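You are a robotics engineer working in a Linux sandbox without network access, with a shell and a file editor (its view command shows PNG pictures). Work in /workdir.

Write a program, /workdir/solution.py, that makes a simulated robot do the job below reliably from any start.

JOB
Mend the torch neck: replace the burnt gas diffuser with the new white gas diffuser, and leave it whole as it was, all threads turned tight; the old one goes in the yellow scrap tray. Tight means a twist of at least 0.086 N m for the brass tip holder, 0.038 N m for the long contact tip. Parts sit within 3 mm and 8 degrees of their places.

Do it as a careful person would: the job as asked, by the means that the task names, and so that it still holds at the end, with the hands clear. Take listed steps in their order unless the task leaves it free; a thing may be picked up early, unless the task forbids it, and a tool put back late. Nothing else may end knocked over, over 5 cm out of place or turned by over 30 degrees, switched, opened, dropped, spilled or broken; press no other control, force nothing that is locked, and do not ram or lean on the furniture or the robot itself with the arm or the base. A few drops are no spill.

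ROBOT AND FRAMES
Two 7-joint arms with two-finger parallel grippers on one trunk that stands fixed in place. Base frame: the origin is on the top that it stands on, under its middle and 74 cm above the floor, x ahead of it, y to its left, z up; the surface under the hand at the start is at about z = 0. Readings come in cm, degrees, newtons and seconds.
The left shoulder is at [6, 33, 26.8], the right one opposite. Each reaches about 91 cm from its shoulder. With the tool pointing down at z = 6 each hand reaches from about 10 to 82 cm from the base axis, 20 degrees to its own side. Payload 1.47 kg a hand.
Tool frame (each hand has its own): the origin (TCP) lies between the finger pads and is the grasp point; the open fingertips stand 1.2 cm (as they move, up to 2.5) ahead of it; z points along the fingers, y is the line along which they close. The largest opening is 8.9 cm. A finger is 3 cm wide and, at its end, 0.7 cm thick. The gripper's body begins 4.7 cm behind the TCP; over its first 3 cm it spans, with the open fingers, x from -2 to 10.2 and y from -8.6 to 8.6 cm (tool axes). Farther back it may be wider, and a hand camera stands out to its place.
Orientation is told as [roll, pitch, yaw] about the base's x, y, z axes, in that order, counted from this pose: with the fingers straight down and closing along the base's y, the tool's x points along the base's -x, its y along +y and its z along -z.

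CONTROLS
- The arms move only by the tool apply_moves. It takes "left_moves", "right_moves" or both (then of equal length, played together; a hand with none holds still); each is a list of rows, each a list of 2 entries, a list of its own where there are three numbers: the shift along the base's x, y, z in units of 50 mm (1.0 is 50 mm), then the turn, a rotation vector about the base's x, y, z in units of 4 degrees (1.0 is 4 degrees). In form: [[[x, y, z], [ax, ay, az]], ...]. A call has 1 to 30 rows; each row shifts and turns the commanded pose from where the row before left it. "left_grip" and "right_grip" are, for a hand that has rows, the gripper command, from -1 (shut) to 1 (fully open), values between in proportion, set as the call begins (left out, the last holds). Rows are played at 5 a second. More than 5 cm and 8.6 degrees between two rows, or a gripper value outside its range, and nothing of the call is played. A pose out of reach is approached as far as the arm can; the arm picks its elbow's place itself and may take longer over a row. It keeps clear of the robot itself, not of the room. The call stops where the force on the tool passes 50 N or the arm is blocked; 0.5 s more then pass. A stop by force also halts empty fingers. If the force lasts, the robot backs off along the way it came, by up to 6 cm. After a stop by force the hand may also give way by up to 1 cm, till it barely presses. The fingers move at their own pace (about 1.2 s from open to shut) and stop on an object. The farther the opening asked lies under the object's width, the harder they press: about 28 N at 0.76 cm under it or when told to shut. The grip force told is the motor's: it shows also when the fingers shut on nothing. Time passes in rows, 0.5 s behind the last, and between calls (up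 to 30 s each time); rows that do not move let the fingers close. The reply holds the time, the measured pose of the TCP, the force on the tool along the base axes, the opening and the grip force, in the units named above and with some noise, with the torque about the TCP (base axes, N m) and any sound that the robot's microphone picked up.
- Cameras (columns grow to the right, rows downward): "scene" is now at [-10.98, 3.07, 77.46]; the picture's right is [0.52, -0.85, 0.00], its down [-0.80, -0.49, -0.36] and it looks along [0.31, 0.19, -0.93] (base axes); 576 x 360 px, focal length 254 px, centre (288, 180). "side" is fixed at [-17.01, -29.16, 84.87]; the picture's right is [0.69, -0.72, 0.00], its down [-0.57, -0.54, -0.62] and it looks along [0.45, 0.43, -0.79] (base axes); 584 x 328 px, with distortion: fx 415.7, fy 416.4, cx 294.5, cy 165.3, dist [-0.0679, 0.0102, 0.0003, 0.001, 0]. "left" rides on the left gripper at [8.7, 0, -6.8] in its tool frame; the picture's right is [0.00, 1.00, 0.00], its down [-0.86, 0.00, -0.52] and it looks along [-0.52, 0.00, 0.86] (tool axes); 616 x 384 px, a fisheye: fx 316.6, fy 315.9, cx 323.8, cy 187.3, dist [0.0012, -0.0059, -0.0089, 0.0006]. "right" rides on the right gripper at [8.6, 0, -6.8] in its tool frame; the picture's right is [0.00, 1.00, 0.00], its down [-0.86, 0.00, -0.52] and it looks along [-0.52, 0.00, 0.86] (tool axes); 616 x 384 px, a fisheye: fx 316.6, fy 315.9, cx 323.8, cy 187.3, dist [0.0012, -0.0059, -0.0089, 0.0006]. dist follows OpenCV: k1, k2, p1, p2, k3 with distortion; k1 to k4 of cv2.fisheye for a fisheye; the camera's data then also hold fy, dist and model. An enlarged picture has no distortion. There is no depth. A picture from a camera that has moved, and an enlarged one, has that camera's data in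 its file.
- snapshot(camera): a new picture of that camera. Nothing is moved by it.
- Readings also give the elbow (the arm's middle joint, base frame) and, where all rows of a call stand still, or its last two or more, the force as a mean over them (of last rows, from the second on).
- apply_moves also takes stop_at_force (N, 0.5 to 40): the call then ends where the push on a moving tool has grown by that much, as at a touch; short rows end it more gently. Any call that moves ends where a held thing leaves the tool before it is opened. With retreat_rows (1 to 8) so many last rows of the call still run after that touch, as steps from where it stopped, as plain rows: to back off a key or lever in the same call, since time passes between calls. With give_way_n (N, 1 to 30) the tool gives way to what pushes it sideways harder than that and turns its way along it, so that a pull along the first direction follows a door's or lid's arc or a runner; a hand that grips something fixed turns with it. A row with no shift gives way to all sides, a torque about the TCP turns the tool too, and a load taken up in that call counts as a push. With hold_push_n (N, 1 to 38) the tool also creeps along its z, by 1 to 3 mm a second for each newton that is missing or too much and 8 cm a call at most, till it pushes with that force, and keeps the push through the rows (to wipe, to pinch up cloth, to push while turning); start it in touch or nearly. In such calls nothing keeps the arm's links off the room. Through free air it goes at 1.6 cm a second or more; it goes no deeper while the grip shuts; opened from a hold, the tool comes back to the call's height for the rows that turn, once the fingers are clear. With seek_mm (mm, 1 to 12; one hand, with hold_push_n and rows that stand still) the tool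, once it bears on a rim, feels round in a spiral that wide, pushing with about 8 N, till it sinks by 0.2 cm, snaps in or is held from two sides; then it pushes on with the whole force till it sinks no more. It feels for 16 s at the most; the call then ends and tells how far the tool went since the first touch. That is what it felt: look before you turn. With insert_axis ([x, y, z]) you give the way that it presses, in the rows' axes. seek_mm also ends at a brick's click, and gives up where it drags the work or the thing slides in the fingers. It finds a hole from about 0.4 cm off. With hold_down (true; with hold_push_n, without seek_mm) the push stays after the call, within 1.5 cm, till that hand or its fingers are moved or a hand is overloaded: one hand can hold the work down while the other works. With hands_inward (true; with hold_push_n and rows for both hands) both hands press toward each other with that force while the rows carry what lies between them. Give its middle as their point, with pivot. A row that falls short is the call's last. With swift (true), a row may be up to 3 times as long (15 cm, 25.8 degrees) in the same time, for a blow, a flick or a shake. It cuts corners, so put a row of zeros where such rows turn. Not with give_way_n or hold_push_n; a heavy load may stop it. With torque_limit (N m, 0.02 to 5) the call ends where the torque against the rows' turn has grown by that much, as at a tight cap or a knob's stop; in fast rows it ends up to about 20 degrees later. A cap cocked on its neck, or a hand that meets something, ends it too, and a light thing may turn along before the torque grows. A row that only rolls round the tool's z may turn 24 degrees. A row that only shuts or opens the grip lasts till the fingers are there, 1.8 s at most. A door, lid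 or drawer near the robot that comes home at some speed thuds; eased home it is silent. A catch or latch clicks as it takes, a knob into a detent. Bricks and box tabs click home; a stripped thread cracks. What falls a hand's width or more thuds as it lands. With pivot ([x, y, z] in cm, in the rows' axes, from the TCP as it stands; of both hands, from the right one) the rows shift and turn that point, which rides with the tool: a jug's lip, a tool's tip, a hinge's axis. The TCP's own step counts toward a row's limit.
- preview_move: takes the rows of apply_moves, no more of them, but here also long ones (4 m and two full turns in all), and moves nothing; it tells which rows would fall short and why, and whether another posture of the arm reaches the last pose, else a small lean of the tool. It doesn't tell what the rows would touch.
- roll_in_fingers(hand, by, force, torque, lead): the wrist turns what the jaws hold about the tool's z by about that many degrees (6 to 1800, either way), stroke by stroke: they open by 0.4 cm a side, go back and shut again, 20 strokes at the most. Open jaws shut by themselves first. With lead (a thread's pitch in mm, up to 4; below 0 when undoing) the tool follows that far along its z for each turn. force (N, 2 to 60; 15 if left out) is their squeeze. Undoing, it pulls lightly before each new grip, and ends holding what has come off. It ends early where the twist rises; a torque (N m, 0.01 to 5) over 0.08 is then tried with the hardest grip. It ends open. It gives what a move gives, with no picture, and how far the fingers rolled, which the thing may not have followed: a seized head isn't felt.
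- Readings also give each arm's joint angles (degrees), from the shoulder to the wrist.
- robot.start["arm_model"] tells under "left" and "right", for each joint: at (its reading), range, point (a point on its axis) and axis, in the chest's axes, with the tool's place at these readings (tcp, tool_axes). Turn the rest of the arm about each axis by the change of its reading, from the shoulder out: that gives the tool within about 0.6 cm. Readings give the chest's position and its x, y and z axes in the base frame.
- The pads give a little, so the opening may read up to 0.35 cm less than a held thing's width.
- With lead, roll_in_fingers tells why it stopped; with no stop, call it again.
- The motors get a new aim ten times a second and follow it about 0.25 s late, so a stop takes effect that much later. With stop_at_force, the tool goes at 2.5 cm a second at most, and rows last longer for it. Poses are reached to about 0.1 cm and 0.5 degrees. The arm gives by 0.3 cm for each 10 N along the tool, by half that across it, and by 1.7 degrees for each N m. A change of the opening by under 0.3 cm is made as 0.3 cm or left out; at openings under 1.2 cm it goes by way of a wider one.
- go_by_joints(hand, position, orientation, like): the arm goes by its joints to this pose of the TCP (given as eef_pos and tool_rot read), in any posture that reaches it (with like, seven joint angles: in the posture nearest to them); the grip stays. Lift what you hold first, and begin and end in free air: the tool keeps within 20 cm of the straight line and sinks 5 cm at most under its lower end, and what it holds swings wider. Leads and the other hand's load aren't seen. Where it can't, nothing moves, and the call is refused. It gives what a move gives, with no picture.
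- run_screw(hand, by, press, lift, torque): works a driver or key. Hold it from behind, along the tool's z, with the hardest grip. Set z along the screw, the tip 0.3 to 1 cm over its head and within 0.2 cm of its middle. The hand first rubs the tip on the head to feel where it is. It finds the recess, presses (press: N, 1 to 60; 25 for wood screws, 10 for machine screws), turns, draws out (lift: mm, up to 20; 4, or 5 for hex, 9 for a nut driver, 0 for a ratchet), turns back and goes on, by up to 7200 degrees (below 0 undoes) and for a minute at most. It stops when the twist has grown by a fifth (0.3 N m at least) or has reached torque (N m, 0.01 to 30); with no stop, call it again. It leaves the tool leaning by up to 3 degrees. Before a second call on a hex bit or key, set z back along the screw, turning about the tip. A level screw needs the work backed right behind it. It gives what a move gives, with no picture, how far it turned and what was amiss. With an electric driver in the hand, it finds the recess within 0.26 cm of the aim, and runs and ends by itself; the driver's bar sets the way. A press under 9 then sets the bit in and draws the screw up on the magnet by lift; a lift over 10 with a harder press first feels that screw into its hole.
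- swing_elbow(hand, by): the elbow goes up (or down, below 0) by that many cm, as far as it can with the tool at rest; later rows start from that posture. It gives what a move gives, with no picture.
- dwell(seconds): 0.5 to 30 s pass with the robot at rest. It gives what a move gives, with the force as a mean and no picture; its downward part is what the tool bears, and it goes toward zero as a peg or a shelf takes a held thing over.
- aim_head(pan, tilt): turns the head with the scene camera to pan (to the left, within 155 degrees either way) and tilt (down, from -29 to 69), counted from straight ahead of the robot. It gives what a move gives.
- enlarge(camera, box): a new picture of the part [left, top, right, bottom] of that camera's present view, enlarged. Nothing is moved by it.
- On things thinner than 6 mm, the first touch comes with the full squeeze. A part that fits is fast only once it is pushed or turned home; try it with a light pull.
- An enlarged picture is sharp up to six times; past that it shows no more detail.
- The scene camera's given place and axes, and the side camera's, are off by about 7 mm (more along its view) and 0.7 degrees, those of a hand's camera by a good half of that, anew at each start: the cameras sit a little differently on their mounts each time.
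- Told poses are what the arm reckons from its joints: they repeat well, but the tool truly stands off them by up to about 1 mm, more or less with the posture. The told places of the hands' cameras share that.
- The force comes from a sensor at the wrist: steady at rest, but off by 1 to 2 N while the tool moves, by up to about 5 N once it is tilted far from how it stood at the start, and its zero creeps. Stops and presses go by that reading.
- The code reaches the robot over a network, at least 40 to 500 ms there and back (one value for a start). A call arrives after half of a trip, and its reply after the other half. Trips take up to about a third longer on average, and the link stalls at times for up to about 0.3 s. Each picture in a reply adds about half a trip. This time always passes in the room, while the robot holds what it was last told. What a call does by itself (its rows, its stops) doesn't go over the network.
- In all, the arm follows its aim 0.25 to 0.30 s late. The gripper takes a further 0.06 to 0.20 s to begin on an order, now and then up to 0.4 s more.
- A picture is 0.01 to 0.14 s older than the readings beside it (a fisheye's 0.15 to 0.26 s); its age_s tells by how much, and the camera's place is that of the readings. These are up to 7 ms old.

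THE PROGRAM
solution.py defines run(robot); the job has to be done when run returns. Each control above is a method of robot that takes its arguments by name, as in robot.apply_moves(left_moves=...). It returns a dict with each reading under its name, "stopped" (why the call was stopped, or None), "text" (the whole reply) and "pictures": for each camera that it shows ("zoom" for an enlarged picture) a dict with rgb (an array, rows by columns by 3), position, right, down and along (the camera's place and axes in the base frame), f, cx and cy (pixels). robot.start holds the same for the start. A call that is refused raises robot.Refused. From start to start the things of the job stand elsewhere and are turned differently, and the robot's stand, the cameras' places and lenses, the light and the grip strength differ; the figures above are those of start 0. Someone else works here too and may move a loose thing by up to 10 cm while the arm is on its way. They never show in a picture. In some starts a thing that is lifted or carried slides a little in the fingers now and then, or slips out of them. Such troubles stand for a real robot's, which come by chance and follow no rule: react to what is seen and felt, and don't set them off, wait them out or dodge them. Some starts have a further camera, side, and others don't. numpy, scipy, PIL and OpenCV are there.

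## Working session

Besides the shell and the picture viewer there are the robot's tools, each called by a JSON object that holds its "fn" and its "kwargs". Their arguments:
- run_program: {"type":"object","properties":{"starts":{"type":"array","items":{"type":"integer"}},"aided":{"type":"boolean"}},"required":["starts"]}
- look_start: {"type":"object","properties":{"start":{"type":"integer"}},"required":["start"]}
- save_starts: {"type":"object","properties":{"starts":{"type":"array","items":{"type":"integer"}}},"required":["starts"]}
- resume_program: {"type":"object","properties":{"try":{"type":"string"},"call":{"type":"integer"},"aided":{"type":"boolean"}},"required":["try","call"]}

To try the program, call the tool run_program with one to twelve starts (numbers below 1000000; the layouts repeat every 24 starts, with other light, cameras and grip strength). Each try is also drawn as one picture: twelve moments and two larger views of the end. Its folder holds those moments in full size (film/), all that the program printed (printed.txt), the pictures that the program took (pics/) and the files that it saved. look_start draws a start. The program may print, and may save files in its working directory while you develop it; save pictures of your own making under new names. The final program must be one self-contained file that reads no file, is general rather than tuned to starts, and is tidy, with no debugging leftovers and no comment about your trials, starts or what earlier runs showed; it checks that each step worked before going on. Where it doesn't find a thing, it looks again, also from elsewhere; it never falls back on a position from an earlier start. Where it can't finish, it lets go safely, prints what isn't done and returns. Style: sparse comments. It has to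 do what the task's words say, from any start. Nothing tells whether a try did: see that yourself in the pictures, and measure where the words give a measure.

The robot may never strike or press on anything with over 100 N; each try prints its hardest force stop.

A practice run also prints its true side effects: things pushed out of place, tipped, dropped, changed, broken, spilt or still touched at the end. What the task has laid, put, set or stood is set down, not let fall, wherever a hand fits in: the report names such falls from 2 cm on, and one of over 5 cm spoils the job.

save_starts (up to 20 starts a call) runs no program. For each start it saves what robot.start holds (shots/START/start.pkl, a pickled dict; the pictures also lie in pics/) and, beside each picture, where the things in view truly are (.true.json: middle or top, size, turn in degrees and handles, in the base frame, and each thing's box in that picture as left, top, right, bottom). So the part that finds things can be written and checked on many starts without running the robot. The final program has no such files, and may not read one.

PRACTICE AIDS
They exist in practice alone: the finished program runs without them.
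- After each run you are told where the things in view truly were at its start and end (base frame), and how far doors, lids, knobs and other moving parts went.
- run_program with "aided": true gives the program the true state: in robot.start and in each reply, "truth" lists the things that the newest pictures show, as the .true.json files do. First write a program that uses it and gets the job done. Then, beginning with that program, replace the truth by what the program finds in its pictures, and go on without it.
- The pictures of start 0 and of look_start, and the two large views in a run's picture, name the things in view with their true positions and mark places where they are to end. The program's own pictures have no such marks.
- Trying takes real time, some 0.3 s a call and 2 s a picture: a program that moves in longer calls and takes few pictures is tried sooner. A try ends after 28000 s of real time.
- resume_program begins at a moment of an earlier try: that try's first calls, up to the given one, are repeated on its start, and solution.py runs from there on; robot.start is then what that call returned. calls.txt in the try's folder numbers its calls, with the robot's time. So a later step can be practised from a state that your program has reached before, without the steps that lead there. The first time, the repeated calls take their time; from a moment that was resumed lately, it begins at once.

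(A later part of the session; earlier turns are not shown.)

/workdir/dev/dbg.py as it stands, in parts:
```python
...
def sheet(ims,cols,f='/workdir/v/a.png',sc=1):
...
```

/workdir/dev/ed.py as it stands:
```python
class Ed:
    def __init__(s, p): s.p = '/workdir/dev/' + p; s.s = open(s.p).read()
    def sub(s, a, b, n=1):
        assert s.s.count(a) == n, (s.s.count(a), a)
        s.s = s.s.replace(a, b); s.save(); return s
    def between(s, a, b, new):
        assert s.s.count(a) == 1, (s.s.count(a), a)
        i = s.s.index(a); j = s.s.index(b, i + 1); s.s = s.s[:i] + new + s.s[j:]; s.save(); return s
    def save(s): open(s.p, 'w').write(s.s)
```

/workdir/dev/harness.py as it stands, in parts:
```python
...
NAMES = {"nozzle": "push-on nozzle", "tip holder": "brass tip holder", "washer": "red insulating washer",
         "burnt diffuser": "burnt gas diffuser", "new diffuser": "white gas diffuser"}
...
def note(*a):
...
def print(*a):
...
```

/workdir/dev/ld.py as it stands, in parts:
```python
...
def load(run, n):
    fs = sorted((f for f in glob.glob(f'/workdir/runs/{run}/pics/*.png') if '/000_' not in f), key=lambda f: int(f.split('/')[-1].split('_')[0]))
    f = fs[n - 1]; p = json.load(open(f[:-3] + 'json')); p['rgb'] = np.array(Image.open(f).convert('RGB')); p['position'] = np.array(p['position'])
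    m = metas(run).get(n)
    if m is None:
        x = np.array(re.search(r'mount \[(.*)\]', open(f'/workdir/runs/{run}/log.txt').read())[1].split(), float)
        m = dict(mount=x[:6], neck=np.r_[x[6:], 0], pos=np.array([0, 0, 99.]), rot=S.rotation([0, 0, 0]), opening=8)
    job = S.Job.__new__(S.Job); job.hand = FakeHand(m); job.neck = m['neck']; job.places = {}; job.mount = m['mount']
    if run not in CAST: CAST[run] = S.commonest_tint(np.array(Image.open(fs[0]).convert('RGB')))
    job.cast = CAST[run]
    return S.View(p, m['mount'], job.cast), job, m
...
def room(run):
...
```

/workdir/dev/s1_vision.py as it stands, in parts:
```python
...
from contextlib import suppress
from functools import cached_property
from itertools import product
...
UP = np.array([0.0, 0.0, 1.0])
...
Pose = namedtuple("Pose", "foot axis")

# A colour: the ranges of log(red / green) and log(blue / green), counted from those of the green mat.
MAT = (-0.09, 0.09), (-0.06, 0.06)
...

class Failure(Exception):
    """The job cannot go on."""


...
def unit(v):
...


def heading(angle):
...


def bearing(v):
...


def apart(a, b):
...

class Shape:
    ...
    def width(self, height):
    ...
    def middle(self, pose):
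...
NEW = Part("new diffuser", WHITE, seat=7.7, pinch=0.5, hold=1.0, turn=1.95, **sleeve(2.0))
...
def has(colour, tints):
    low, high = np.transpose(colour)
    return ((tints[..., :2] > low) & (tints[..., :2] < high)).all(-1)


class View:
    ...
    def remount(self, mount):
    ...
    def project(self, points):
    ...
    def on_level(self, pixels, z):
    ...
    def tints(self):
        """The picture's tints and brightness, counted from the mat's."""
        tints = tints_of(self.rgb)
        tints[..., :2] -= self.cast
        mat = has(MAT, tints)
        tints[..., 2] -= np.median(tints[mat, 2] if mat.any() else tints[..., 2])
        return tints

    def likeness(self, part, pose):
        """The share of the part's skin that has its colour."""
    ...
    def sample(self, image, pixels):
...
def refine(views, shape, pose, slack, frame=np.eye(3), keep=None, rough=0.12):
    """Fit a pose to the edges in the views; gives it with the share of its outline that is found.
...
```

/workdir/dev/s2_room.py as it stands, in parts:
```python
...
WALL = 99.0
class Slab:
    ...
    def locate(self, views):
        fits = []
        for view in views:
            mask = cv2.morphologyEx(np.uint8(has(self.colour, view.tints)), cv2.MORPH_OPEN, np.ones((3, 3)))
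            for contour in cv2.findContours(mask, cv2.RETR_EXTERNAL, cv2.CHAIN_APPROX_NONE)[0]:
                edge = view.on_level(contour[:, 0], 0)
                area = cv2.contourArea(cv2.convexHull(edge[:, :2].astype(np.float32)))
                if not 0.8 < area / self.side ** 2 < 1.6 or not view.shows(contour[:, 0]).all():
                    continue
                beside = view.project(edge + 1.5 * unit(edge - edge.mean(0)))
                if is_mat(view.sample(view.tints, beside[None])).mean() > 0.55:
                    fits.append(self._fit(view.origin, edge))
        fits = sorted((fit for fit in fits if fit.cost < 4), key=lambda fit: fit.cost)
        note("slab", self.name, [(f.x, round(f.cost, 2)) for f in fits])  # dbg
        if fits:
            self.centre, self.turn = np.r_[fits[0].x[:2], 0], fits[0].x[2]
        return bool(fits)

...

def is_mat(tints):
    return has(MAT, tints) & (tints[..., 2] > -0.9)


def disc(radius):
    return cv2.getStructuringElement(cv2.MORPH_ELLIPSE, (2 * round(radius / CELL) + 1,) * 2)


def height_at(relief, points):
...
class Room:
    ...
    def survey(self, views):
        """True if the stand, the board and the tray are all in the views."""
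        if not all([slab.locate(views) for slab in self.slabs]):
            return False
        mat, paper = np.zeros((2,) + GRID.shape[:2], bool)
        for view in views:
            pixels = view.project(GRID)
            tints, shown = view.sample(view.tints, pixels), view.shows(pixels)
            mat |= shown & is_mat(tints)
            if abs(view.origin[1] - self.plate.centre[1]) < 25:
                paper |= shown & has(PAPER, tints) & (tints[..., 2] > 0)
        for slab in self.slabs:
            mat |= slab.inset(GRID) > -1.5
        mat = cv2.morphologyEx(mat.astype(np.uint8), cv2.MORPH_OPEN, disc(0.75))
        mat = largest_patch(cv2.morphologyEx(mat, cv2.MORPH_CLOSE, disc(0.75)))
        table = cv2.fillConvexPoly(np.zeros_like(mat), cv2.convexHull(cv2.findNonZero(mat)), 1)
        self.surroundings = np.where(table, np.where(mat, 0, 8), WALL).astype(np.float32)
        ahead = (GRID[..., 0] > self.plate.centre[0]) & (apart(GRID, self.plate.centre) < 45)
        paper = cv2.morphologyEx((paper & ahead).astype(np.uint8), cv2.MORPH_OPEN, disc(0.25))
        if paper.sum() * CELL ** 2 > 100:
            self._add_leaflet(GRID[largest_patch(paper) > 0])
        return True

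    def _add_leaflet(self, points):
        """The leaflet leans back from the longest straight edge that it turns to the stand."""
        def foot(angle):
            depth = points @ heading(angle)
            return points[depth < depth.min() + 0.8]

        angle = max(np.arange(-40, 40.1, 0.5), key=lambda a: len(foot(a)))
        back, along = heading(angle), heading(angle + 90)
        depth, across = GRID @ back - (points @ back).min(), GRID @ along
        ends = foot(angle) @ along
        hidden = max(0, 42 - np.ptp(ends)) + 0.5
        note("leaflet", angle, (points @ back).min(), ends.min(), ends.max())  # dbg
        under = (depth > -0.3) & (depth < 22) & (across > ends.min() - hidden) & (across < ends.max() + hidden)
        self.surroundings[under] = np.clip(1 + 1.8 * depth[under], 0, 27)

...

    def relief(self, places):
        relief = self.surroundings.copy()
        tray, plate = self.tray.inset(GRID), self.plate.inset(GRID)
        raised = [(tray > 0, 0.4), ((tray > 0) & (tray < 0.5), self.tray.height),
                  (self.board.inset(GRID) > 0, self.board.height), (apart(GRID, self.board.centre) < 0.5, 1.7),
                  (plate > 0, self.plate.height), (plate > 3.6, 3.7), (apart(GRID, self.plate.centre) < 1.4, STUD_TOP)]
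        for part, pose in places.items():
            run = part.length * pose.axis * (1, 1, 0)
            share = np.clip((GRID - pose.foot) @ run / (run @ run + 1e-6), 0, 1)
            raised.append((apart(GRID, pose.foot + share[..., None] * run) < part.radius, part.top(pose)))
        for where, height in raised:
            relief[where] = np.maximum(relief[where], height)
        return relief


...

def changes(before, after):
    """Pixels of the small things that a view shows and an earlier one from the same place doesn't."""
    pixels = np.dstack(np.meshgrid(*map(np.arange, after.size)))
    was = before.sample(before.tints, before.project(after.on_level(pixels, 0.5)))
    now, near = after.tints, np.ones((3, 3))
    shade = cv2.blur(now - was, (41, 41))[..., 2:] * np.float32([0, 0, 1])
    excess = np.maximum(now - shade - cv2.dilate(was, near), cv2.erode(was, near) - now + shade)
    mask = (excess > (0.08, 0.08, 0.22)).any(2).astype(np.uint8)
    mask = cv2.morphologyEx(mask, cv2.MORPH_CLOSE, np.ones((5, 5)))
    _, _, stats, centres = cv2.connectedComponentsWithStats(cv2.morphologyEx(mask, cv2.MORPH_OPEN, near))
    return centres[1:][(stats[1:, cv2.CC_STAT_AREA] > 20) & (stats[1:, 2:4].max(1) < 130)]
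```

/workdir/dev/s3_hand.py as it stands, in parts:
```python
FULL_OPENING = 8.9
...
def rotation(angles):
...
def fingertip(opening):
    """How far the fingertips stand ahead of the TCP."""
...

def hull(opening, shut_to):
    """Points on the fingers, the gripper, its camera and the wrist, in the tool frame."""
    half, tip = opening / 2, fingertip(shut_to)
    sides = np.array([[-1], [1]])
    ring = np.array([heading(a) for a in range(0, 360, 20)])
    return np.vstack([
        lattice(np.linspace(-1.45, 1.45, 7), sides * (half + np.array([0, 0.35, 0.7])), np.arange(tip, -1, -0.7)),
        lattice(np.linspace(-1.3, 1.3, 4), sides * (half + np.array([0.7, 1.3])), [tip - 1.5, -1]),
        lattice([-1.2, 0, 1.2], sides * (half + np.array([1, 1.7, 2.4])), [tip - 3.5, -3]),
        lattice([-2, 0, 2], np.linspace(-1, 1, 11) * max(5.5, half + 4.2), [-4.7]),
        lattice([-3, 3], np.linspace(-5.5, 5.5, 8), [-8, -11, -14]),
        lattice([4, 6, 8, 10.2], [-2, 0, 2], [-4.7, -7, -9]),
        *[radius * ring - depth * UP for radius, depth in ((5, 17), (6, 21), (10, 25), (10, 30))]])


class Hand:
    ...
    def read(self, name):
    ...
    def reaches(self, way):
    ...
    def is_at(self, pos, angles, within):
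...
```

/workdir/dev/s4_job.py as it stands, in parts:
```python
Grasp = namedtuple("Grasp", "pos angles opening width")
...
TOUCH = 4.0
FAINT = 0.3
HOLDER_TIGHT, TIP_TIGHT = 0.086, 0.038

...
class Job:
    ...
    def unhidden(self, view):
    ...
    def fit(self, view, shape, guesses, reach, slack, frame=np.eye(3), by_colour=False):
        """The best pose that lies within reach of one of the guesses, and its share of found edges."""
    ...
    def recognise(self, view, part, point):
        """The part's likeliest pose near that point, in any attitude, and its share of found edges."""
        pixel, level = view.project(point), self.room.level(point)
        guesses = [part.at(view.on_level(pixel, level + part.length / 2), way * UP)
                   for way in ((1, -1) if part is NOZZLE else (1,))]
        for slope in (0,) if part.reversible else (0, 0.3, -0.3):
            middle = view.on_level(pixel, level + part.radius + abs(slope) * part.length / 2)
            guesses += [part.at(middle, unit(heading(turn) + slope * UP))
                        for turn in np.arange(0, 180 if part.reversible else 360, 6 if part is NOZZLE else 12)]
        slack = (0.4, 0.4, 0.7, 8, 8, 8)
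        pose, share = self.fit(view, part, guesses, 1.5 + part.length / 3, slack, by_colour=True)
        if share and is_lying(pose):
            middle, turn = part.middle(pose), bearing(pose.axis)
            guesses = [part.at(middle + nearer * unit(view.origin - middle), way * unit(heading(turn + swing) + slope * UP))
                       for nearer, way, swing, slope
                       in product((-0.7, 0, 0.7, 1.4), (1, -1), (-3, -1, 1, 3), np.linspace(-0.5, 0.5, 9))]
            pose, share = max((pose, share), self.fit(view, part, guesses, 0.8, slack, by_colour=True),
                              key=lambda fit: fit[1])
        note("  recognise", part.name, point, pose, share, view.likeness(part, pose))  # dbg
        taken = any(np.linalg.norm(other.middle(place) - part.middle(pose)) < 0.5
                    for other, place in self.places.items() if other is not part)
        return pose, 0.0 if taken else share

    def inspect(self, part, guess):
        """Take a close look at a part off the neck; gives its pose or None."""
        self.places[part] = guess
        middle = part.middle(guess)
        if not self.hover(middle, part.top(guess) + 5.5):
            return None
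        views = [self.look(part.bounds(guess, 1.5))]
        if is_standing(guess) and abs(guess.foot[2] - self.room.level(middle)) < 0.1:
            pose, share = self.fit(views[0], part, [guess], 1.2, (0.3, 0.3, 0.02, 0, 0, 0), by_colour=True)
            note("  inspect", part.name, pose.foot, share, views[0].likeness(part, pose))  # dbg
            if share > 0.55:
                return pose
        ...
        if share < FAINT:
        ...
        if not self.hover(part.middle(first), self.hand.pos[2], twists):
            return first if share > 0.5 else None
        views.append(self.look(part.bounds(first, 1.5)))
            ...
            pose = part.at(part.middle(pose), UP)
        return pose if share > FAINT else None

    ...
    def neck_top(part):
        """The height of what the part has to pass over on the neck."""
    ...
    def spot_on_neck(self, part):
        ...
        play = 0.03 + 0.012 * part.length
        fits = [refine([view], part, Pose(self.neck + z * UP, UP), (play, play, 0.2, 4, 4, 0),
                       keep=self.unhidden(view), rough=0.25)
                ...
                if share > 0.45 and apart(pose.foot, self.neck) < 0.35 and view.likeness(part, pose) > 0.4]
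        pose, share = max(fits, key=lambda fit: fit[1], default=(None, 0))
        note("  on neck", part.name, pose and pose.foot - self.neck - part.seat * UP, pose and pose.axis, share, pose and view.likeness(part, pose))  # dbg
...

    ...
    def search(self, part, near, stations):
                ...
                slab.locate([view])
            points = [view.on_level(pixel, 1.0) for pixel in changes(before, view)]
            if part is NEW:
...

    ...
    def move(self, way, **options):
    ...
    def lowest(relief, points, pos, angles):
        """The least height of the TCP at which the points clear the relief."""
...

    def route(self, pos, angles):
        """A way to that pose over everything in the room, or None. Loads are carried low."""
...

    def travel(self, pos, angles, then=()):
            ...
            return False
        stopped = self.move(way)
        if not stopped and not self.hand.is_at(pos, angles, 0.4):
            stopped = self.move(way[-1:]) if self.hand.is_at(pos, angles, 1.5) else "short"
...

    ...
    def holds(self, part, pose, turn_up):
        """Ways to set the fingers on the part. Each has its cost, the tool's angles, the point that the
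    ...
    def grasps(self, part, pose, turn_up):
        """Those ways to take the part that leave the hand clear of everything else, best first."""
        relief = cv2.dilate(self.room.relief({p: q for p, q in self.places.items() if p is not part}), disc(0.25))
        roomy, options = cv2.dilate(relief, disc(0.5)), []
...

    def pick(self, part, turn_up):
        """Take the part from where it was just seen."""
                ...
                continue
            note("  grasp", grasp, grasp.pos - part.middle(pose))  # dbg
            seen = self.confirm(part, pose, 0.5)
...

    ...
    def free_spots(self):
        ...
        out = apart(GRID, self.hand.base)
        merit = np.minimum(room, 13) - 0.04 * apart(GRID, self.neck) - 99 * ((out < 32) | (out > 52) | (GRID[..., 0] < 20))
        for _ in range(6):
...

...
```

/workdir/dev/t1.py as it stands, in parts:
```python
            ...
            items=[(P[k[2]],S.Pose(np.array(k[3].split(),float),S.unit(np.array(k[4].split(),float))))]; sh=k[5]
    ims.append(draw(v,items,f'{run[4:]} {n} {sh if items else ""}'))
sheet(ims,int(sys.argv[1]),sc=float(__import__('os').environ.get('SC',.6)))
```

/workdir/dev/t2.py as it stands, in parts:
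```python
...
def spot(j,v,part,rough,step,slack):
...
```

View /workdir/v/a.png

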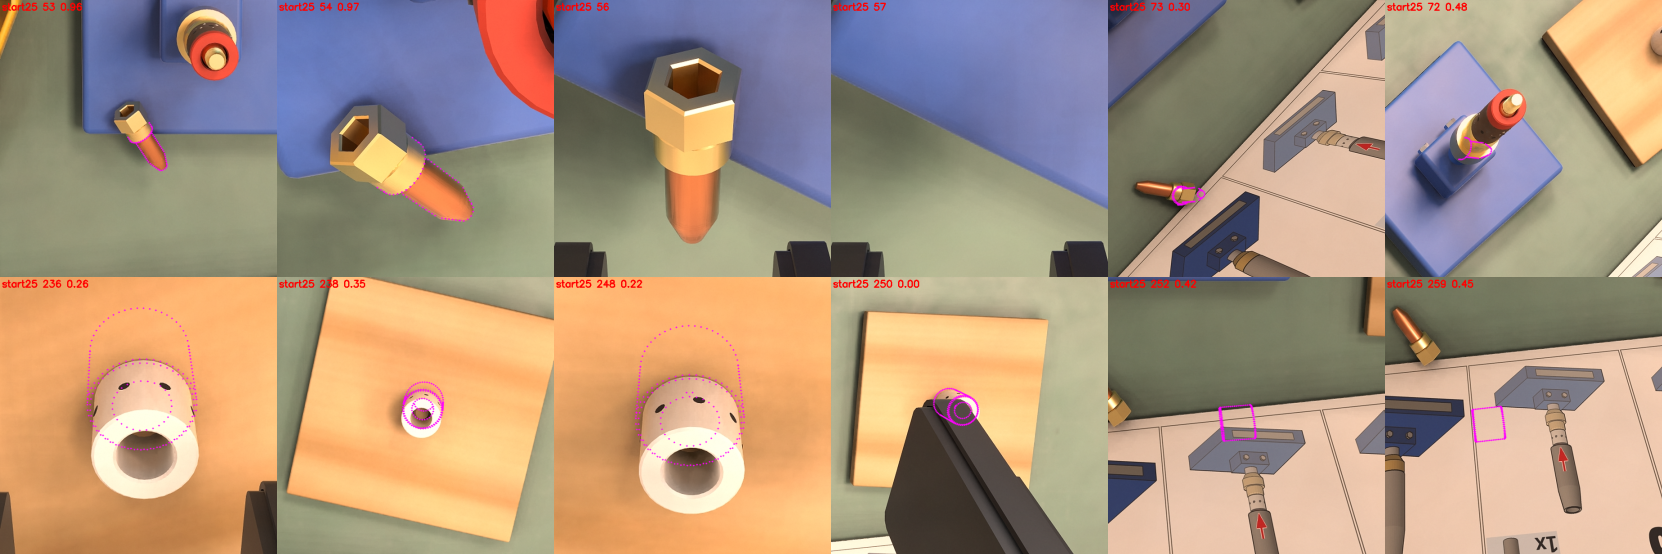

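```bash
cd /workdir && sed -i 's/note("  grasp", grasp, grasp.pos - part.middle(pose))/note("  grasp", grasp.angles, grasp.opening, grasp.pos - part.middle(pose))/' dev/s4_job.py; cat > lg.sh <<'E'
#!/bin/bash
f=runs/$1/log.txt
sed -n "/${2:-==}/,/${3:-CHECK}/p" $f | grep -v "colour\|held-vs\|^\[ *[0-9]*\] slab\|^\[ *[0-9]*\] cal \|candidates\|recognise.* 0.00 [01]\...$\|elbow${X:+\\|$X}" | sed 's/stopped in row.*force on the tool changed.*/touch/; s/  */ /g; s/\[ /[/g; s/ \]/]/g; s/Grasp(pos=array(\[[^]]*\]), angles=array//; s/opening=np.float64//; s/, width.*//' | cut -c1-${W:-130}
E
X=recognise ./lg.sh 030_start25 "== nozzle 0" "== tip holder 0" | head -60; grep -n "thud" -B3 runs/030_start25/log.txt | cut -c1-100 | head -40
```

```text
[12] == nozzle 0
[13] on neck nozzle [0.036 -0.01 0.002] [-0.003 -0. 1.] 0.90 1.00
[13] found nozzle [24.5, -2.0, 10.5] [0. -0.06 0.] tilt 0 0
[13] closed nozzle 2.72 [0.9 2.1 0.2]
[13] ['heard: pop']
[13] INJECTED DROP nozzle [26.98, -8.89, 15.16] 0.00
[13] PRINT Trying again: the nozzle slipped out of the fingers.
[13] search nozzle [26.997 -8.918 9.202]
[17] two views nozzle [27.46 -9.42 1.36]^[1. -0.06 -0.] 0.70
[17] found nozzle [31.5, -9.6, 1.4] [-0.04 -0.05 -0.04] tilt 90 90
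[17] grasp ([0. , 0. , -3.223]), (4.16)
[18] confirm nozzle [0.007 -0.015 -0.006] 0.69 0.83
[19] confirm nozzle [0.006 -0.022 -0.003] 0.67 0.92
[19] closed nozzle 2.69 [0.7 0.2 0.]
[20] held nozzle [-0.058 0.03 0.13] [-1. 0.001 -0.028] 0.58 | [-0.317 0.067 1.945] [-0.971 0.001 -0.24] 0.45
[20] set down nozzle [-0.118 -0.065 0.034] [0.3 0. -1.3]
[22] two views nozzle [40.2 -35.24 1.26]^[-0.63 -0.77 0.] 0.67
[22] found nozzle [37.7, -38.3, 1.3] [-0.04 -0.03 -0.02] tilt 90 90
[22] grasp ([0. , 60. , -129.39]), (4.16)
[23] confirm nozzle [0.033 -0.051 -0.01] 0.90 0.67
[24] confirm nozzle [-0.005 0.029 0.003] 0.89 0.88
[24] closed nozzle 2.69 [2.6 0.9 3.1]
[25] held nozzle [0.038 0.001 0.057] [-0.497 0. -0.868] 0.95 | [0.05 0.001 0.052] [-0.505 0.001 -0.863] 0.96
[25] set down nozzle [0.035 0.008 0.008] [-1. 0.6 -0.8]
[26] inspect nozzle [37.798 -38.206 -0.003] 0.91 1.00
[26] found nozzle [37.8, -38.2, 4.0] [-0. -0.01 -0.] tilt 0 0
[26] grasp ([0. , 0. , -99.298]), (4.16)
[27] confirm nozzle [-0.004 0.003 -0.005] 0.92 1.00
[28] confirm nozzle [0.011 0.018 -0.016] 0.89 1.00
[28] closed nozzle 2.63 [0.4 0.4 0.8]
[29] held nozzle [-0.013 0.022 0.009] [0.012 0.002 -1.] 0.26 | [-0.043 -0.022 1.211] [0.008 -0.004 -1.] 0.58
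[29] set down nozzle [-0.023 -0.06 -0.02] [0.5 0.4 0.3]
[30] inspect nozzle [37.825 -38.346 -0.01] 0.90 1.00
[30] found nozzle [37.8, -38.3, 4.0] [0.02 -0.05 -0.01] tilt 0 0
[30] == nozzle 1
[31] inspect nozzle [37.833 -38.359 -0.017] 0.90 1.00
[31] found nozzle [37.8, -38.3, 4.0] [0.03 -0.06 -0.02] tilt 0 0
[31] grasp ([0. , 0. , -99.556]), (4.16)
[32] confirm nozzle [-0.003 0.014 -0.005] 0.93 1.00
[33] confirm nozzle [0.008 0.014 -0.007] 0.86 1.00
[33] closed nozzle 2.63 [1.4 0.6 0.1]
[33] INJECTED DROP nozzle [29.42, -15.59, 14.54] 0.00
[33] PRINT Trying again: the nozzle slipped out of the fingers.
[33] search nozzle [29.482 -15.646 8.591]
[41] two views nozzle [24.94 -36.72 1.29]^[0.91 -0.41 0.] 0.63
[41] found nozzle [28.6, -38.3, 1.4] [-0.01 -0.05 -0.1] tilt 90 90
[41] grasp ([0. , 60. , -24.001]), (4.16)
[42] confirm nozzle [0. 0.049 -0.002] 0.97 0.71
[43] confirm nozzle [-0.005 0.009 0.008] 0.93 0.83
[43] closed nozzle 2.77 [-0.3 -1.6 -0.2]
[44] held nozzle [0.004 -0.084 0.048] [-0.499 -0.002 -0.867] 0.93 | [-0.004 -0.086 0.052] [-0.495 -0.003 -0.869] 0.92
[44] set down nozzle [-0.016 -0.013 -0.018] [-0.2 1.3 -0.7]
[45] inspect nozzle [37.751 -38.197 -0.006] 0.91 1.00
[45] found nozzle [37.8, -38.2, 4.0] [-0.05 0. -0.01] tilt 0 0
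[45] grasp ([0. , 0. , -99.295]), (4.16)
[46] confirm nozzle [-0.004 0.018 -0.01] 0.92 1.00
[47] confirm nozzle [0.024 -0.04 -0.004] 0.84 1.00
[47] closed nozzle 2.77 [1.1 0.1 0.2]
[48] held nozzle [-0.027 0.014 0.005] [0.004 0.002 -1.] 0.99 | [-0.028 0.015 0.005] [0.004 0.002 -1.] 0.99
[48] set down nozzle [0.027 -0.048 -0.011] [0.9 0. 0.]
157-[ 82]   two views tip holder [25.21 -1.8   4.22]^[ 0.49 -0.78 -0.38] 0.36
158-[ 82] !!! FOUND WRONG tip holder [39.0, -6.7, 0.8] [-13.39   4.27   3.12] tilt 96 112
159-[ 82] PRINT Trying again: found no way to take the tip holder.
160:[ 82]     ['heard: thud']
--
301-[181]   confirm washer [-0.014 -0.023  0.011] 0.92 1.00
302-[182]   confirm washer [0.015 0.002 0.008] 0.98 1.00
303-[182]   closed washer 1.93 [ 0.4 -0.3  0.2]
304:[182]     ['heard: thud']
```

```bash
cd /workdir && X="held \|confirm" ./lg.sh 030_start30 "== tip holder 0" "FAILED" | head -24; echo; ./lg.sh 030_start30 "== washer 0" "FAILED" | head -30; echo;  X="held \|confirm\|recog" ./lg.sh 030_start30 "== burnt diffuser 1" "FAILED" | head -16; echo; X="held \|confirm\|recog" ./lg.sh 030_start36 "== burnt diffuser 1" "FAILED" | head -16; echo; X="held \|confirm" ./lg.sh 030_start72 "== nozzle 1" "FAILED" | head -40
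```

```text
[51] == tip holder 0
[52] on neck tip holder [0.007 0.026 -0.027] [-0.001 -0.001 1.] 0.94 0.58
[52] found tip holder [24.5, -2.0, 11.1] [0.1 0.1 -0.03] tilt 0 0
[52] roll [-0.135 -0.025 13.37] [-0.3 -0.1 39.2] 2.45 strokes: 6
[53] on neck tip holder [0.008 0.005 0.315] [-0.002 0. 1.] 0.92 0.58
[53] found tip holder [24.5, -2.0, 11.4] [0.1 0.08 0.02] tilt 0 0
[53] INJECTED DROP tip holder [38.45, -19.57, 22.98] 0.00
[53] PRINT Trying again: the tip holder slipped out of the fingers.
[53] search tip holder [38.454 -19.573 20.336]
[55] recognise tip holder [32.185 -19.983 1.] [33.34 -18.39 1.61]^[0.29 -0.94 -0.18] 0.80 0.96
[56] recognise tip holder [33.914 -20.268 1.256] [33.3 -18.33 1.21]^[0.29 -0.94 -0.15] 0.91 1.00
[57] recognise tip holder [33.879 -20.221 0.908] [33.77 -18.94 0.02]^[0.32 -0.84 0.44] 0.57 0.88
[57] two views tip holder [33.64 -18.36 0.65]^[0.26 -0.96 -0.1] 0.59
[57] found tip holder [33.6, -19.2, 0.8] [0.24 0.07 -0.23] tilt 96 96
[57] PRINT Trying again: found no way to take the tip holder.
[58] recognise tip holder [34.158 -20.283 0.447] [33.49 -18.37 0.9]^[0.27 -0.95 -0.12] 0.90 0.96
[59] recognise tip holder [34.036 -20.278 0.663] [33.53 -18.35 0.84]^[0.27 -0.96 -0.11] 0.88 0.92
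[59] two views tip holder [33.55 -18.37 0.78]^[0.27 -0.96 -0.11] 0.87
[59] found tip holder [33.6, -19.2, 0.8] [0.16 0.06 -0.11] tilt 96 96
[59] PRINT Trying again: found no way to take the tip holder.
[60] recognise tip holder [34.091 -20.286 0.558] [33.47 -18.34 0.96]^[0.28 -0.95 -0.13] 0.91 1.00
[61] recognise tip holder [34.022 -20.247 0.7] [33.54 -18.37 0.8]^[0.27 -0.96 -0.11] 0.96 0.92
[61] two views tip holder [33.54 -18.36 0.84]^[0.27 -0.96 -0.12] 0.93
[61] found tip holder [33.6, -19.2, 0.8] [0.15 0.08 -0.06] tilt 96 97

[69] == washer 0
[70] on neck washer [-0.011 -0.006 -0.022] [-0.005 -0.002 1.] 0.74 1.00
[70] found washer [24.5, -2.0, 10.0] [0.08 0.07 -0.02] tilt 0 0
[70] closed washer 1.92 [-1.4 1. 0.4]
[70] INJECTED DROP washer [36.21, -16.67, 17.59] 0.00
[70] PRINT Trying again: the washer slipped out of the fingers.
[70] search washer [36.209 -16.653 12.109]
[97] recognise washer [41.547 -75.872 1.] [40.49 -75.87 1.61]^[-0.21 0.87 -0.45] 0.11 0.92
[108] search washer [36.209 -16.653 12.109]
[138] recognise washer [41.491 -75.853 1.] [42.91 -76.84 0.63]^[0.02 0.88 -0.48] 0.14 1.00
[150] on neck washer None None 0 None
[150] FAILED cannot find the washer

[160] == burnt diffuser 1
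[161] inspect burnt diffuser [54.163 -38.954 0.006] 0.89 1.00
[161] found burnt diffuser [54.0, -39.1, 1.0] [0.16 0.15 0.01] tilt 0 0
[161] grasp ([0. , 0. , -97.046]), (3.3499999999999996)
[163] closed burnt diffuser 1.92 [-1.2 1.7 0.6]
[163] INJECTED DROP burnt diffuser [44.7, -27.28, 27.48] 0.00
[163] PRINT Trying again: the burnt diffuser slipped out of the fingers.
[163] search burnt diffuser [44.72 -27.289 24.379]
[176] two views burnt diffuser [35.26 -19.56 1.13]^[0.45 -0.89 -0.09] 0.55
[176] found burnt diffuser [35.6, -20.5, 1.1] [0.12 0.05 -0.06] tilt 95 85
[176] PRINT Trying again: found no way to take the burnt diffuser.
[178] two views burnt diffuser [36.2 -21.36 0.89]^[-0.46 0.89 0.09] 0.57
[178] found burnt diffuser [35.6, -20.5, 1.1] [0.15 0.03 -0.12] tilt 95 85
[178] PRINT Trying again: found no way to take the burnt diffuser.
[180] two views burnt diffuser [36.23 -21.36 0.86]^[-0.45 0.89 0.09] 0.58
[180] found burnt diffuser [35.6, -20.5, 1.1] [0.17 0.03 -0.15] tilt 95 85

[108] == burnt diffuser 1
[109] inspect burnt diffuser [48.077 -49.771 -0.005] 0.91 1.00
[109] found burnt diffuser [47.9, -49.7, 1.0] [0.18 -0.07 -0.] tilt 0 0
[109] grasp ([0. , 0. , -111.726]), (3.3499999999999996)
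[111] closed burnt diffuser 1.92 [-0.2 0.4 0.5]
[111] INJECTED DROP burnt diffuser [27.42, -3.72, 16.84] 0.00
[111] PRINT Trying again: the burnt diffuser slipped out of the fingers.
[111] search burnt diffuser [27.467 -3.726 13.818]
[115] two views burnt diffuser [32.97 -4.88 0.76]^[0.88 -0.47 0.04] 0.55
[115] found burnt diffuser [33.6, -5.3, 1.0] [0.25 -0.04 -0.21] tilt 90 88
[115] PRINT Trying again: found no way to take the burnt diffuser.
[117] two views burnt diffuser [32.85 -4.82 0.91]^[0.89 -0.46 0.] 0.85
[117] found burnt diffuser [33.6, -5.3, 1.0] [0.14 0.02 -0.09] tilt 90 90
[117] PRINT Trying again: found no way to take the burnt diffuser.
[119] two views burnt diffuser [34.62 -5.75 0.92]^[-0.89 0.46 0.] 0.86
[119] found burnt diffuser [33.6, -5.3, 1.0] [0.14 0.01 -0.08] tilt 90 90

[30] == nozzle 1
[31] inspect nozzle [38.032 -32.035 -0.003] 0.84 1.00
[31] found nozzle [38.0, -32.1, 4.0] [0.03 0.07 -0.] tilt 0 0
[31] grasp ([0. , 0. , -88.292]), (4.16)
[33] closed nozzle 2.68 [0.3 0. -0.2]
[33] INJECTED DROP nozzle [24.4, 8.1, 23.24] 0.00
[33] PRINT Trying again: the nozzle slipped out of the fingers.
[34] on neck nozzle None None 0 None
[34] search nozzle [24.387 8.104 17.281]
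[37] recognise nozzle [28.269 5.492 1.] [25.84 6.85 9.01]^[-0.05 0.03 -1.] 0.32 1.00
[39] recognise nozzle [-1.351 -64.745 1.] [6.22 -61.46 1.29]^[-0.99 0.16 -0.01] 0.45 1.00
[40] recognise nozzle [2.267 -60.833 1.257] [-1.7 -60.47 1.77]^[0.8 0.49 0.35] 0.18 0.83
[43] recognise nozzle [24.82 9.103 1.] [25.55 14.33 2.01]^[0.93 -0.38 0.01] 0.88 0.75
[47] recognise nozzle [25.327 -1.54 1.] [16.98 -2.57 0.56]^[0.92 0.37 0.12] 0.32 0.62
[48] recognise nozzle [18.189 -4.395 1.] [16.59 -3.26 1.57]^[0.92 0.29 0.25] 0.18 0.67
[53] search nozzle [24.387 8.104 17.281]
[56] recognise nozzle [28.129 5.575 1.] [25.82 6.83 9.03]^[-0.05 0.03 -1.] 0.32 1.00
[58] recognise nozzle [4.509 -65.232 1.] [5.42 -66.68 1.11]^[-0.99 0.15 0.01] 0.45 1.00
[59] recognise nozzle [-1.091 -67.218 1.] [6.13 -62.05 1.62]^[-0.99 0.15 0.] 0.44 1.00
[60] recognise nozzle [1.462 -66.092 1.146] [-2.72 -71.41 2.53]^[0.97 -0.21 -0.14] 0.31 1.00
[61] recognise nozzle [2.176 -61.44 1.634] [-3.78 -61.48 1.08]^[0.8 0.49 0.35] 0.17 0.88
[64] recognise nozzle [25.223 9.305 1.] [33.21 11.71 2.01]^[-0.9 0.43 0.02] 0.94 0.71
[68] recognise nozzle [24.482 -1.764 1.] [16.78 -2.7 0.65]^[0.92 0.38 0.1] 0.33 0.75
[69] recognise nozzle [20.615 -4.214 1.] [17.35 -4.58 4.75]^[0.69 0.56 -0.46] 0.19 0.67
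[70] recognise nozzle [17.73 -5.476 1.] [23.73 -0.64 3.02]^[-0.92 -0.38 -0.11] 0.31 0.62
[72] recognise nozzle [21.133 -14.737 1.] [16.39 -8.79 3.29]^[0.42 -0.87 -0.24] 0.31 0.67
[79] on neck nozzle None None 0 None
[79] FAILED cannot find the nozzle
```

```bash
cd /workdir && SC=0.42 python3 dev/t1.py 6 030_start30:55 30:56 30:57 30:176 36:115 36:117 72:34 72:37 72:43 72:64 72:79 72:47 && cp v/a.png v/b.png && cat > dev/t7.py <<'E'
from ld import *
import cv2,os
ims=[]
for a in sys.argv[2:]:
    run,n=a.split(':'); n=int(n); run=run if '_' in run else last.split('_')[0]+'_start'+run; last=run
    v,j,m=load(run,n); im=v.rgb.copy()
    for k,t in m['truth'].items():
        p=v.project(np.array(t[0])); cv2.circle(im,tuple(np.int32(p).tolist()),16,(255,0,255),1); cv2.putText(im,k[:3],tuple(np.int32(p+14).tolist()),0,.4,(255,0,255),1)
    cv2.putText(im,f'{run[4:]} {n}',(4,22),0,.7,(255,0,0),2); ims.append(im)
sheet(ims,int(sys.argv[1]),sc=float(os.environ.get('SC',1)))
E
grep -a candidates runs/030_start30/log.txt | cut -c1-20 | sed -n 4,8p
```

```text
[ 71]  candidates [[
[ 81]  candidates [[
[ 92]  candidates [[
[ 98]  candidates [[
[109]  candidates [[
```

View /workdir/v/b.png

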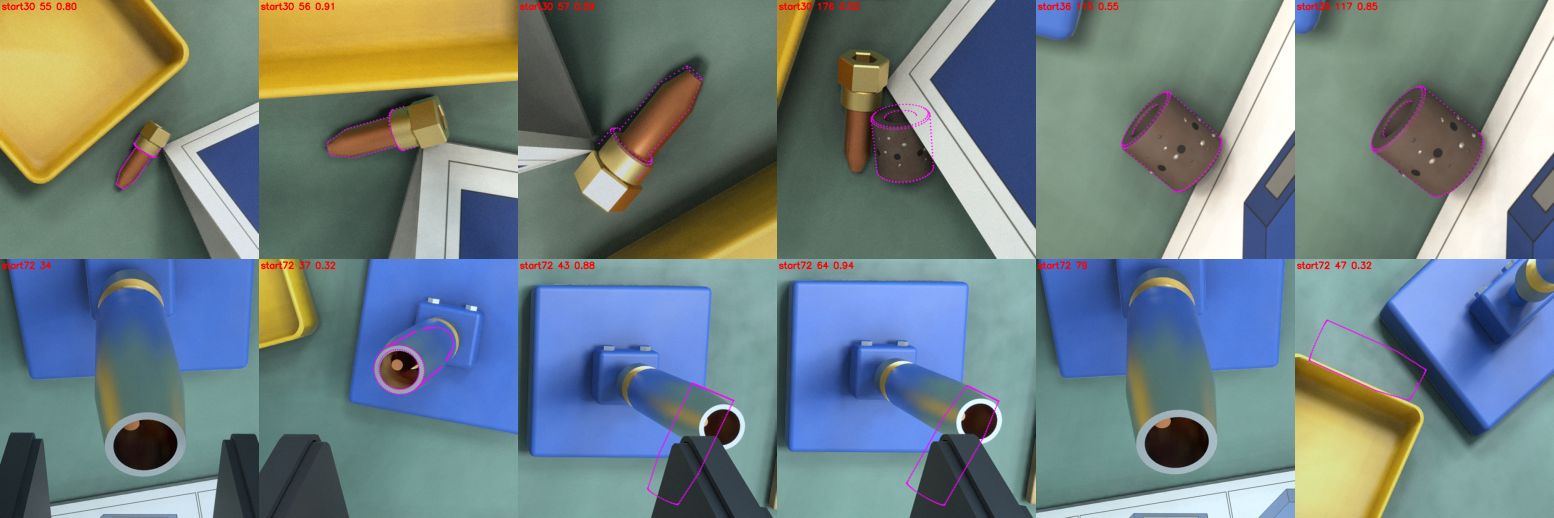

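```bash
cd /workdir && cat > dev/t8.py <<'E'
from ld import *
L=[];S.note=lambda *a: L.append(a)
for run in sorted(glob.glob('runs/02[56]_*')+glob.glob('runs/030_*')):
    run=run[5:]; s=int(run.split('start')[1]); r=room(run)
    t=None
    for f in glob.glob(f'shots/{s%24}/pics/*.true.json'):
        for x in json.load(open(f))['things']:
            if x['name']=='leaflet': t=x
    a=[l for l in L if l[0]=='leaflet'][-1]; ang=t['yaw']+90; c=np.array(t['centre'])*(1,1,0); foot=c-9.4*S.heading(ang)
    e=[foot+k*21*S.heading(ang+90) for k in(-1,1)]; b=S.heading(a[1]); al=S.heading(a[1]+90)
    print(run,a[1],ang,'depth err',np.round([a[2]-p@b for p in e],2),'ends err',round(a[3]-e[0]@al,2),round(a[4]-e[1]@al,2))
v=load('030_start25',236)[0]; print(v.rgb[300:520:20,230:400:40].reshape(11,-1))
E
python3 dev/t8.py; python3 dev/t7.py 2 030_start30:71 30:81
```

```text
025_start0 9.0 9.0 depth err [0.16 0.16] ends err -0.97 0.31
025_start10 -4.0 -4.0 depth err [-0.25 -0.25] ends err -0.78 1.09
025_start15 17.0 17.0 depth err [-0.12 -0.12] ends err -1.81 0.16
025_start2 5.5 6.0 depth err [-0.44 -0.07] ends err -0.92 0.79
025_start23 -15.5 -16.0 depth err [-0.02 -0.38] ends err -0.85 1.0
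025_start5 -4.0 -4.0 depth err [-0.17 -0.17] ends err -0.57 0.53
026_start25 4.5 4.0 depth err [-0.59 -0.96] ends err -0.76 1.63
026_start27 6.5 7.0 depth err [-0.16  0.21] ends err -0.58 0.71
026_start30 -17.0 -17.0 depth err [-0.17 -0.17] ends err -0.07 1.59
026_start36 -7.5 -8.0 depth err [ 0.28 -0.09] ends err -1.09 0.02
026_start43 7.0 7.0 depth err [-0.05 -0.05] ends err -0.89 1.17
026_start46 -5.5 -6.0 depth err [-0.03 -0.39] ends err -0.6 0.86
030_start25 4.5 4.0 depth err [ 0.11 -0.26] ends err -0.8 1.07
030_start30 -17.0 -17.0 depth err [-0.09 -0.09] ends err -0.31 1.35
030_start36 -7.5 -8.0 depth err [ 0.23 -0.14] ends err -0.84 0.02
030_start72 9.0 9.0 depth err [-0.07 -0.07] ends err -0.68 -0.14
[[218 174 139 239 197 166 255 255 232 255 255 233 255 220 182]
 [223 177 143 254 254 229 254 254 229 255 255 229 255 255 231]
 [255 245 217 255 255 229 255 250 222 255 255 227 255 255 226]
 [255 254 228 252 237 205  85  65  48  81  59  41 254 250 221]
 [255 255 230 171 136 109 116  88  66 116  88  66 252 224 194]
 [253 252 224 189 154 128 138 106  82 134 103  79 230 192 166]
 [254 251 222 194 161 136 159 126 102 143 113  91 255 239 208]
 [255 250 220 252 241 212 171 142 121 160 135 116 254 237 205]
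 [207 144  90 255 251 221 255 247 216 255 239 208 255 233 203]
 [210 147  91 255 247 215 255 243 212 255 236 204 193 133  80]
 [211 147  91 199 140  86 191 131  81 193 133  82 194 133  80]]
```

View /workdir/v/a.png

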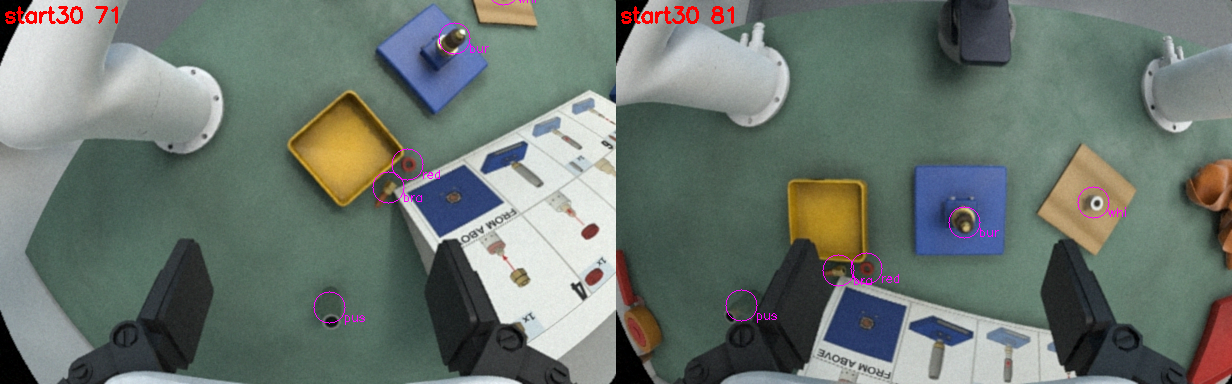

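```bash
cd /workdir && python3 - <<'E'
import sys; sys.path.insert(0,'dev')
from ed import Ed
e=Ed('s1_vision.py')
e.between("# A colour:","class Failure",'''# A colour: ranges of log(red / green), log(blue / green) and log(brightness), counted from the green mat's.
MAT = (-0.09, 0.09), (-0.06, 0.06), (-0.9, 9)
PAPER = (0.12, 0.27), (0.01, 0.15), (0, 9)
STEEL = (0.09, 0.32), (-0.02, 0.18), (-0.5, 9)
WHITE = (0.14, 0.31), (-0.04, 0.18), (-0.3, 9)
BURNT = (0.3, 0.52), (-0.16, 0.07), (-9, 0.3)
BRASS = (0.05, 0.9), (-0.8, -0.26), (-9, 9)
RED = (0.7, 1.6), (-0.35, 0.15), (-9, 9)
BLUE = (-0.45, 0.15), (0.3, 1.0), (-9, 9)
WOOD = (0.26, 0.48), (-0.37, -0.09), (-9, 9)
YELLOW = (0.29, 0.61), (-1.9, -0.5), (-9, 9)


''')
e.sub("((tints[..., :2] > low) & (tints[..., :2] < high))","((tints > low) & (tints < high))")
e.sub('''        """The picture's tints and brightness, counted from the mat's."""''','''        """The picture's tints and brightness, counted from the mat's. Glare counts as white."""''')
e.sub('''        mat = has(MAT, tints)
''','''        tints[(self.rgb.max(2) >= 250) & (self.rgb.min(2) > 175), :2] = np.mean(PAPER[:2], 1)
        mat = has(MAT, tints)
''')
e.sub("from functools import cached_property","from functools import cached_property, lru_cache")
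e=Ed('s2_room.py')
e.between("def is_mat(","def disc(","")
e.sub("is_mat(view.sample(view.tints, beside[None]))","has(MAT, view.sample(view.tints, beside[None]))")
e.sub("is_mat(tints)","has(MAT, tints)").sub(" & (tints[..., 2] > 0)","")
e.sub("max(0, 42 - np.ptp(ends)) + 0.5","max(0, 42 - np.ptp(ends))")
e.sub('''    def relief(self, places):
        relief = self.surroundings.copy()
''','''    def relief(self, places, brush=0):
        """brush: how far the fingers may reach into the doubtful edges of the surroundings."""
        relief = cv2.erode(self.surroundings, disc(brush))
''')
i=e.s.index("def changes(")
e.s=e.s[:i]+'''def changes(before, after, part):
    """Points at which a view differs from an earlier one, and how much that looks like the part."""
    pixels = np.dstack(np.meshgrid(*map(np.arange, after.size)))
    was = before.sample(before.tints, before.project(after.on_level(pixels, 0.5)))
    now, near = after.tints, np.ones((3, 3))
    shade = cv2.blur(now - was, (41, 41))[..., 2:] * np.float32([0, 0, 1])
    excess = np.maximum(now - shade - cv2.dilate(was, near), cv2.erode(was, near) - now + shade)
    changed = (excess > (0.08, 0.08, 0.22)).any(2)
    weight = cv2.GaussianBlur(np.float32(changed * (0.2 + has(part.colour, now))), (0, 0), 3 + 0.6 * part.length)
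    peaks = (weight > 0.07) & (weight >= cv2.dilate(weight, np.ones((int(17 + 5 * part.length),) * 2)))
    return list(zip(after.on_level(pixels[peaks], 1.0), weight[peaks]))
'''; e.save()
e=Ed('s3_hand.py')
e.sub("def hull(","@lru_cache(maxsize=256)\ndef hull(")
e=Ed('s4_job.py')
e.sub("FAINT = 0.3\n","FAINT, CLEAR = 0.4, 0.5\n")
e.sub("return first if share > 0.5 else None","return first if share > CLEAR else None")
e.sub("        return pose if share > FAINT else None","        return pose if share > CLEAR else None")
e.sub('''        taken = any(np.linalg.norm(other.middle(place) - part.middle(pose)) < 0.5
                    for other, place in self.places.items() if other is not part)
        return pose, 0.0 if taken else share
''','''        return pose, share if apart(part.middle(pose), self.neck) > 2 else 0.0
''')
e.between("            points = [view.on_level(pixel, 1.0)","                close = ",'''            spots = changes(before, view, part) + [(self.room.board.centre + 2 * UP, 0.3)] * (part is NEW)
            spots = [(weight / (20 + apart(point, near) + 4 * height), point) for point, weight in spots
                     if (height := height_at(self.room.surroundings, point)) < WALL]
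            spots.sort(key=lambda spot: -spot[0])
            note(" candidates", [(round(float(20 * w), 2), p[:2].round(1).tolist()) for w, p in spots[:8]])  # dbg
            guesses = []
            for _, point in spots[:6]:
''')
e.between("        fits = [refine([view], part, Pose(self.neck + z * UP, UP)","        pose, share = max(fits",'''        guesses = [Pose(self.neck + z * UP, UP) for z in np.arange(part.seat, self.neck_top(part), 0.3)]
        fits = [refine([view], part, guess, (play, play, 0.2, 4, 4, 0), keep=self.unhidden(view), rough=0.25)
                for guess in guesses]
        if max(share for _, share in fits) < 0.6:
            guesses = [Pose(guess.foot, unit(UP + 0.08 * heading(turn))) for guess in guesses for turn in range(0, 360, 45)]
            fits.append(self.fit(view, part, guesses, 0.3, (0.1, 0.1, 0.3, 4, 4, 0), by_colour=True))
        fits = [(pose, share) for pose, share in fits
                if share > 0.45 and apart(pose.foot, self.neck) < 0.6 and view.likeness(part, pose) > 0.3]
''')
e.between("    def route(self","        stopped = self.move(way)\n",'''    def routes(self, pos, angles):
        """Ways to that pose over everything in the room. Loads are carried low and round what is high."""
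        hand = self.hand
        count = int(max(apart(pos, hand.pos) / 2.5, np.linalg.norm(angles - hand.angles) / 8)) + 2
        turns, carrying = np.linspace(hand.angles, angles, count), self.held and apart(pos, hand.pos) > 8
        relief, body, ways = cv2.dilate(self.room.relief(self.places), disc(1.25)), self.body(), []
        for bow in (0, 4, -4, 8, -8, 12, -12) if carrying else (0,):
            points = np.linspace(hand.pos, pos, count)
            points += bow * np.outer(np.sin(np.linspace(0, np.pi, count)), heading(bearing(pos - hand.pos) + 90))
            out = apart(points, hand.base)
            points[:, :2] += ((points - hand.base) * np.maximum(0, min(out[0], out[-1], 26) / out - 1)[:, None])[:, :2]
            floor = np.array([self.lowest(relief, body, p, a) for p, a in zip(points, turns)]) + 1.5
            floor = np.max([floor, np.r_[floor[1:], 0], np.r_[0, floor[:-1]]], 0)
            floor = np.minimum(np.maximum.accumulate(floor), np.maximum.accumulate(floor[::-1])[::-1])
            points[:, 2] = floor if carrying else np.maximum(points[:, 2], floor)
            points[0, 2] = max(points[0, 2], hand.pos[2])
            points[-1, 2] = max(points[-1, 2], pos[2])
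            if floor.max() < 45:
                ways.append((floor.mean() + 0.1 * abs(bow), list(zip(points, turns)) + [(pos, angles)]))
        return [way for _, way in sorted(ways, key=lambda item: item[0])]

    def travel(self, pos, angles, then=()):
        """Go there if that pose, and those to follow, are in reach."""
        if self.hand.is_at(pos, angles, 0.3):
            return True
        way = next((way for way in self.routes(pos, angles)[:3] if self.hand.reaches(way + list(then))), None)
        if way is None:
            note("  no way to", pos, angles)  # dbg
            return False
''')
e.sub("np.minimum(room, 13)","np.minimum(room, 12)")
e.between("        relief = cv2.dilate(self.room.relief({p: q","    def pick(",'''        others = {other: place for other, place in self.places.items() if other is not part}
        reliefs = ([cv2.dilate(self.room.relief(others), disc(margin)) for margin in (0.75, 0.25)]
                   + [self.room.relief(others, brush) for brush in (0.5, 1.25)])
        options = []
        for cost, angles, anchor, spare, width in self.holds(part, pose, turn_up):
            sine = np.sin(np.radians(angles[1]))
            tip = anchor - 1.45 * sine * heading(angles[2]) + 1.5 * abs(sine) * UP
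            pos = tip - rotation(angles)[:, 2] * fingertip(width)
            for grade, play in product(range(len(reliefs)), (1.4, 0.7)):
                opening = min(width + play, FULL_OPENING)
                points = np.vstack([hull(opening, width), hull(width, width)])
                fingers = points[:, 2] > -2
                rise = max(0, self.lowest(reliefs[grade], points[fingers], pos, angles) + 0.1 - pos[2],
                           self.lowest(reliefs[min(grade, 1)], points[~fingers], pos, angles) + 0.1 - pos[2])
                if rise <= spare:
                    options.append((cost + 4 * rise + 3 * grade + (play < 1), Grasp(pos + rise * UP, angles, opening, width)))
                if rise < 0.2:
                    break
        return [grasp for _, grasp in sorted(options, key=lambda option: option[0])]

''')
E
python3 build.py dev "{}" 3 dev/x2.py; cat > dev/t9.py <<'E'
from ld import *
import time
P={p.name:p for p in(S.NOZZLE,S.HOLDER,S.WASHER,S.OLD,S.NEW)}
def cand(run,n,part,near):
    v,j,m=load(run,n); r=room(run)
    b=min((load(run,k)[0] for k in(1,2,3,4)),key=lambda b:np.linalg.norm(b.origin-v.origin)); b.remount(m['mount'])
    sp=[(20*w/(20+S.apart(p,near)+4*h),p) for p,w in S.changes(b,v,part) if (h:=S.height_at(r.surroundings,p))<99]; sp.sort(key=lambda s:-s[0])
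    t=m['truth'][S.NAMES[part.name]][0]
    print(run,n,part.name,[(round(float(w),2),round(float(S.apart(p,t)),1)) for w,p in sp[:6]])
for run in sorted(glob.glob('runs/030_*')+glob.glob('runs/026_*')+['runs/025_start0']):
    run=run[5:]; seen=set()
    L=open(f'runs/{run}/log.txt').read().split('\n')
    for a,b in zip(L,L[1:]):
        k=re.match(r'\[ *\d+\] search ([a-z ]+) \[(.*)\]',a); q=re.match(r'\[ *(\d+)\] +candidates',b)
        if k and q and a[5:] not in seen: seen.add(a[5:]); cand(run,int(q[1]),P[k[1]],np.array(k[2].split(),float))
E
python3 dev/t9.py
```

```text
1530 linesTraceback (most recent call last):
  File "/workdir/dev/t9.py", line 15, in <module>
    if k and q and a[5:] not in seen: seen.add(a[5:]); cand(run,int(q[1]),P[k[1]],np.array(k[2].split(),float))
                                                       ~~~~^^^^^^^^^^^^^^^^^^^^^^^^^^^^^^^^^^^^^^^^^^^^^^^^^^^^
  File "/workdir/dev/t9.py", line 8, in cand
    t=m['truth'][S.NAMES[part.name]][0]
      ~^^^^^^^^^
KeyError: 'truth'
```

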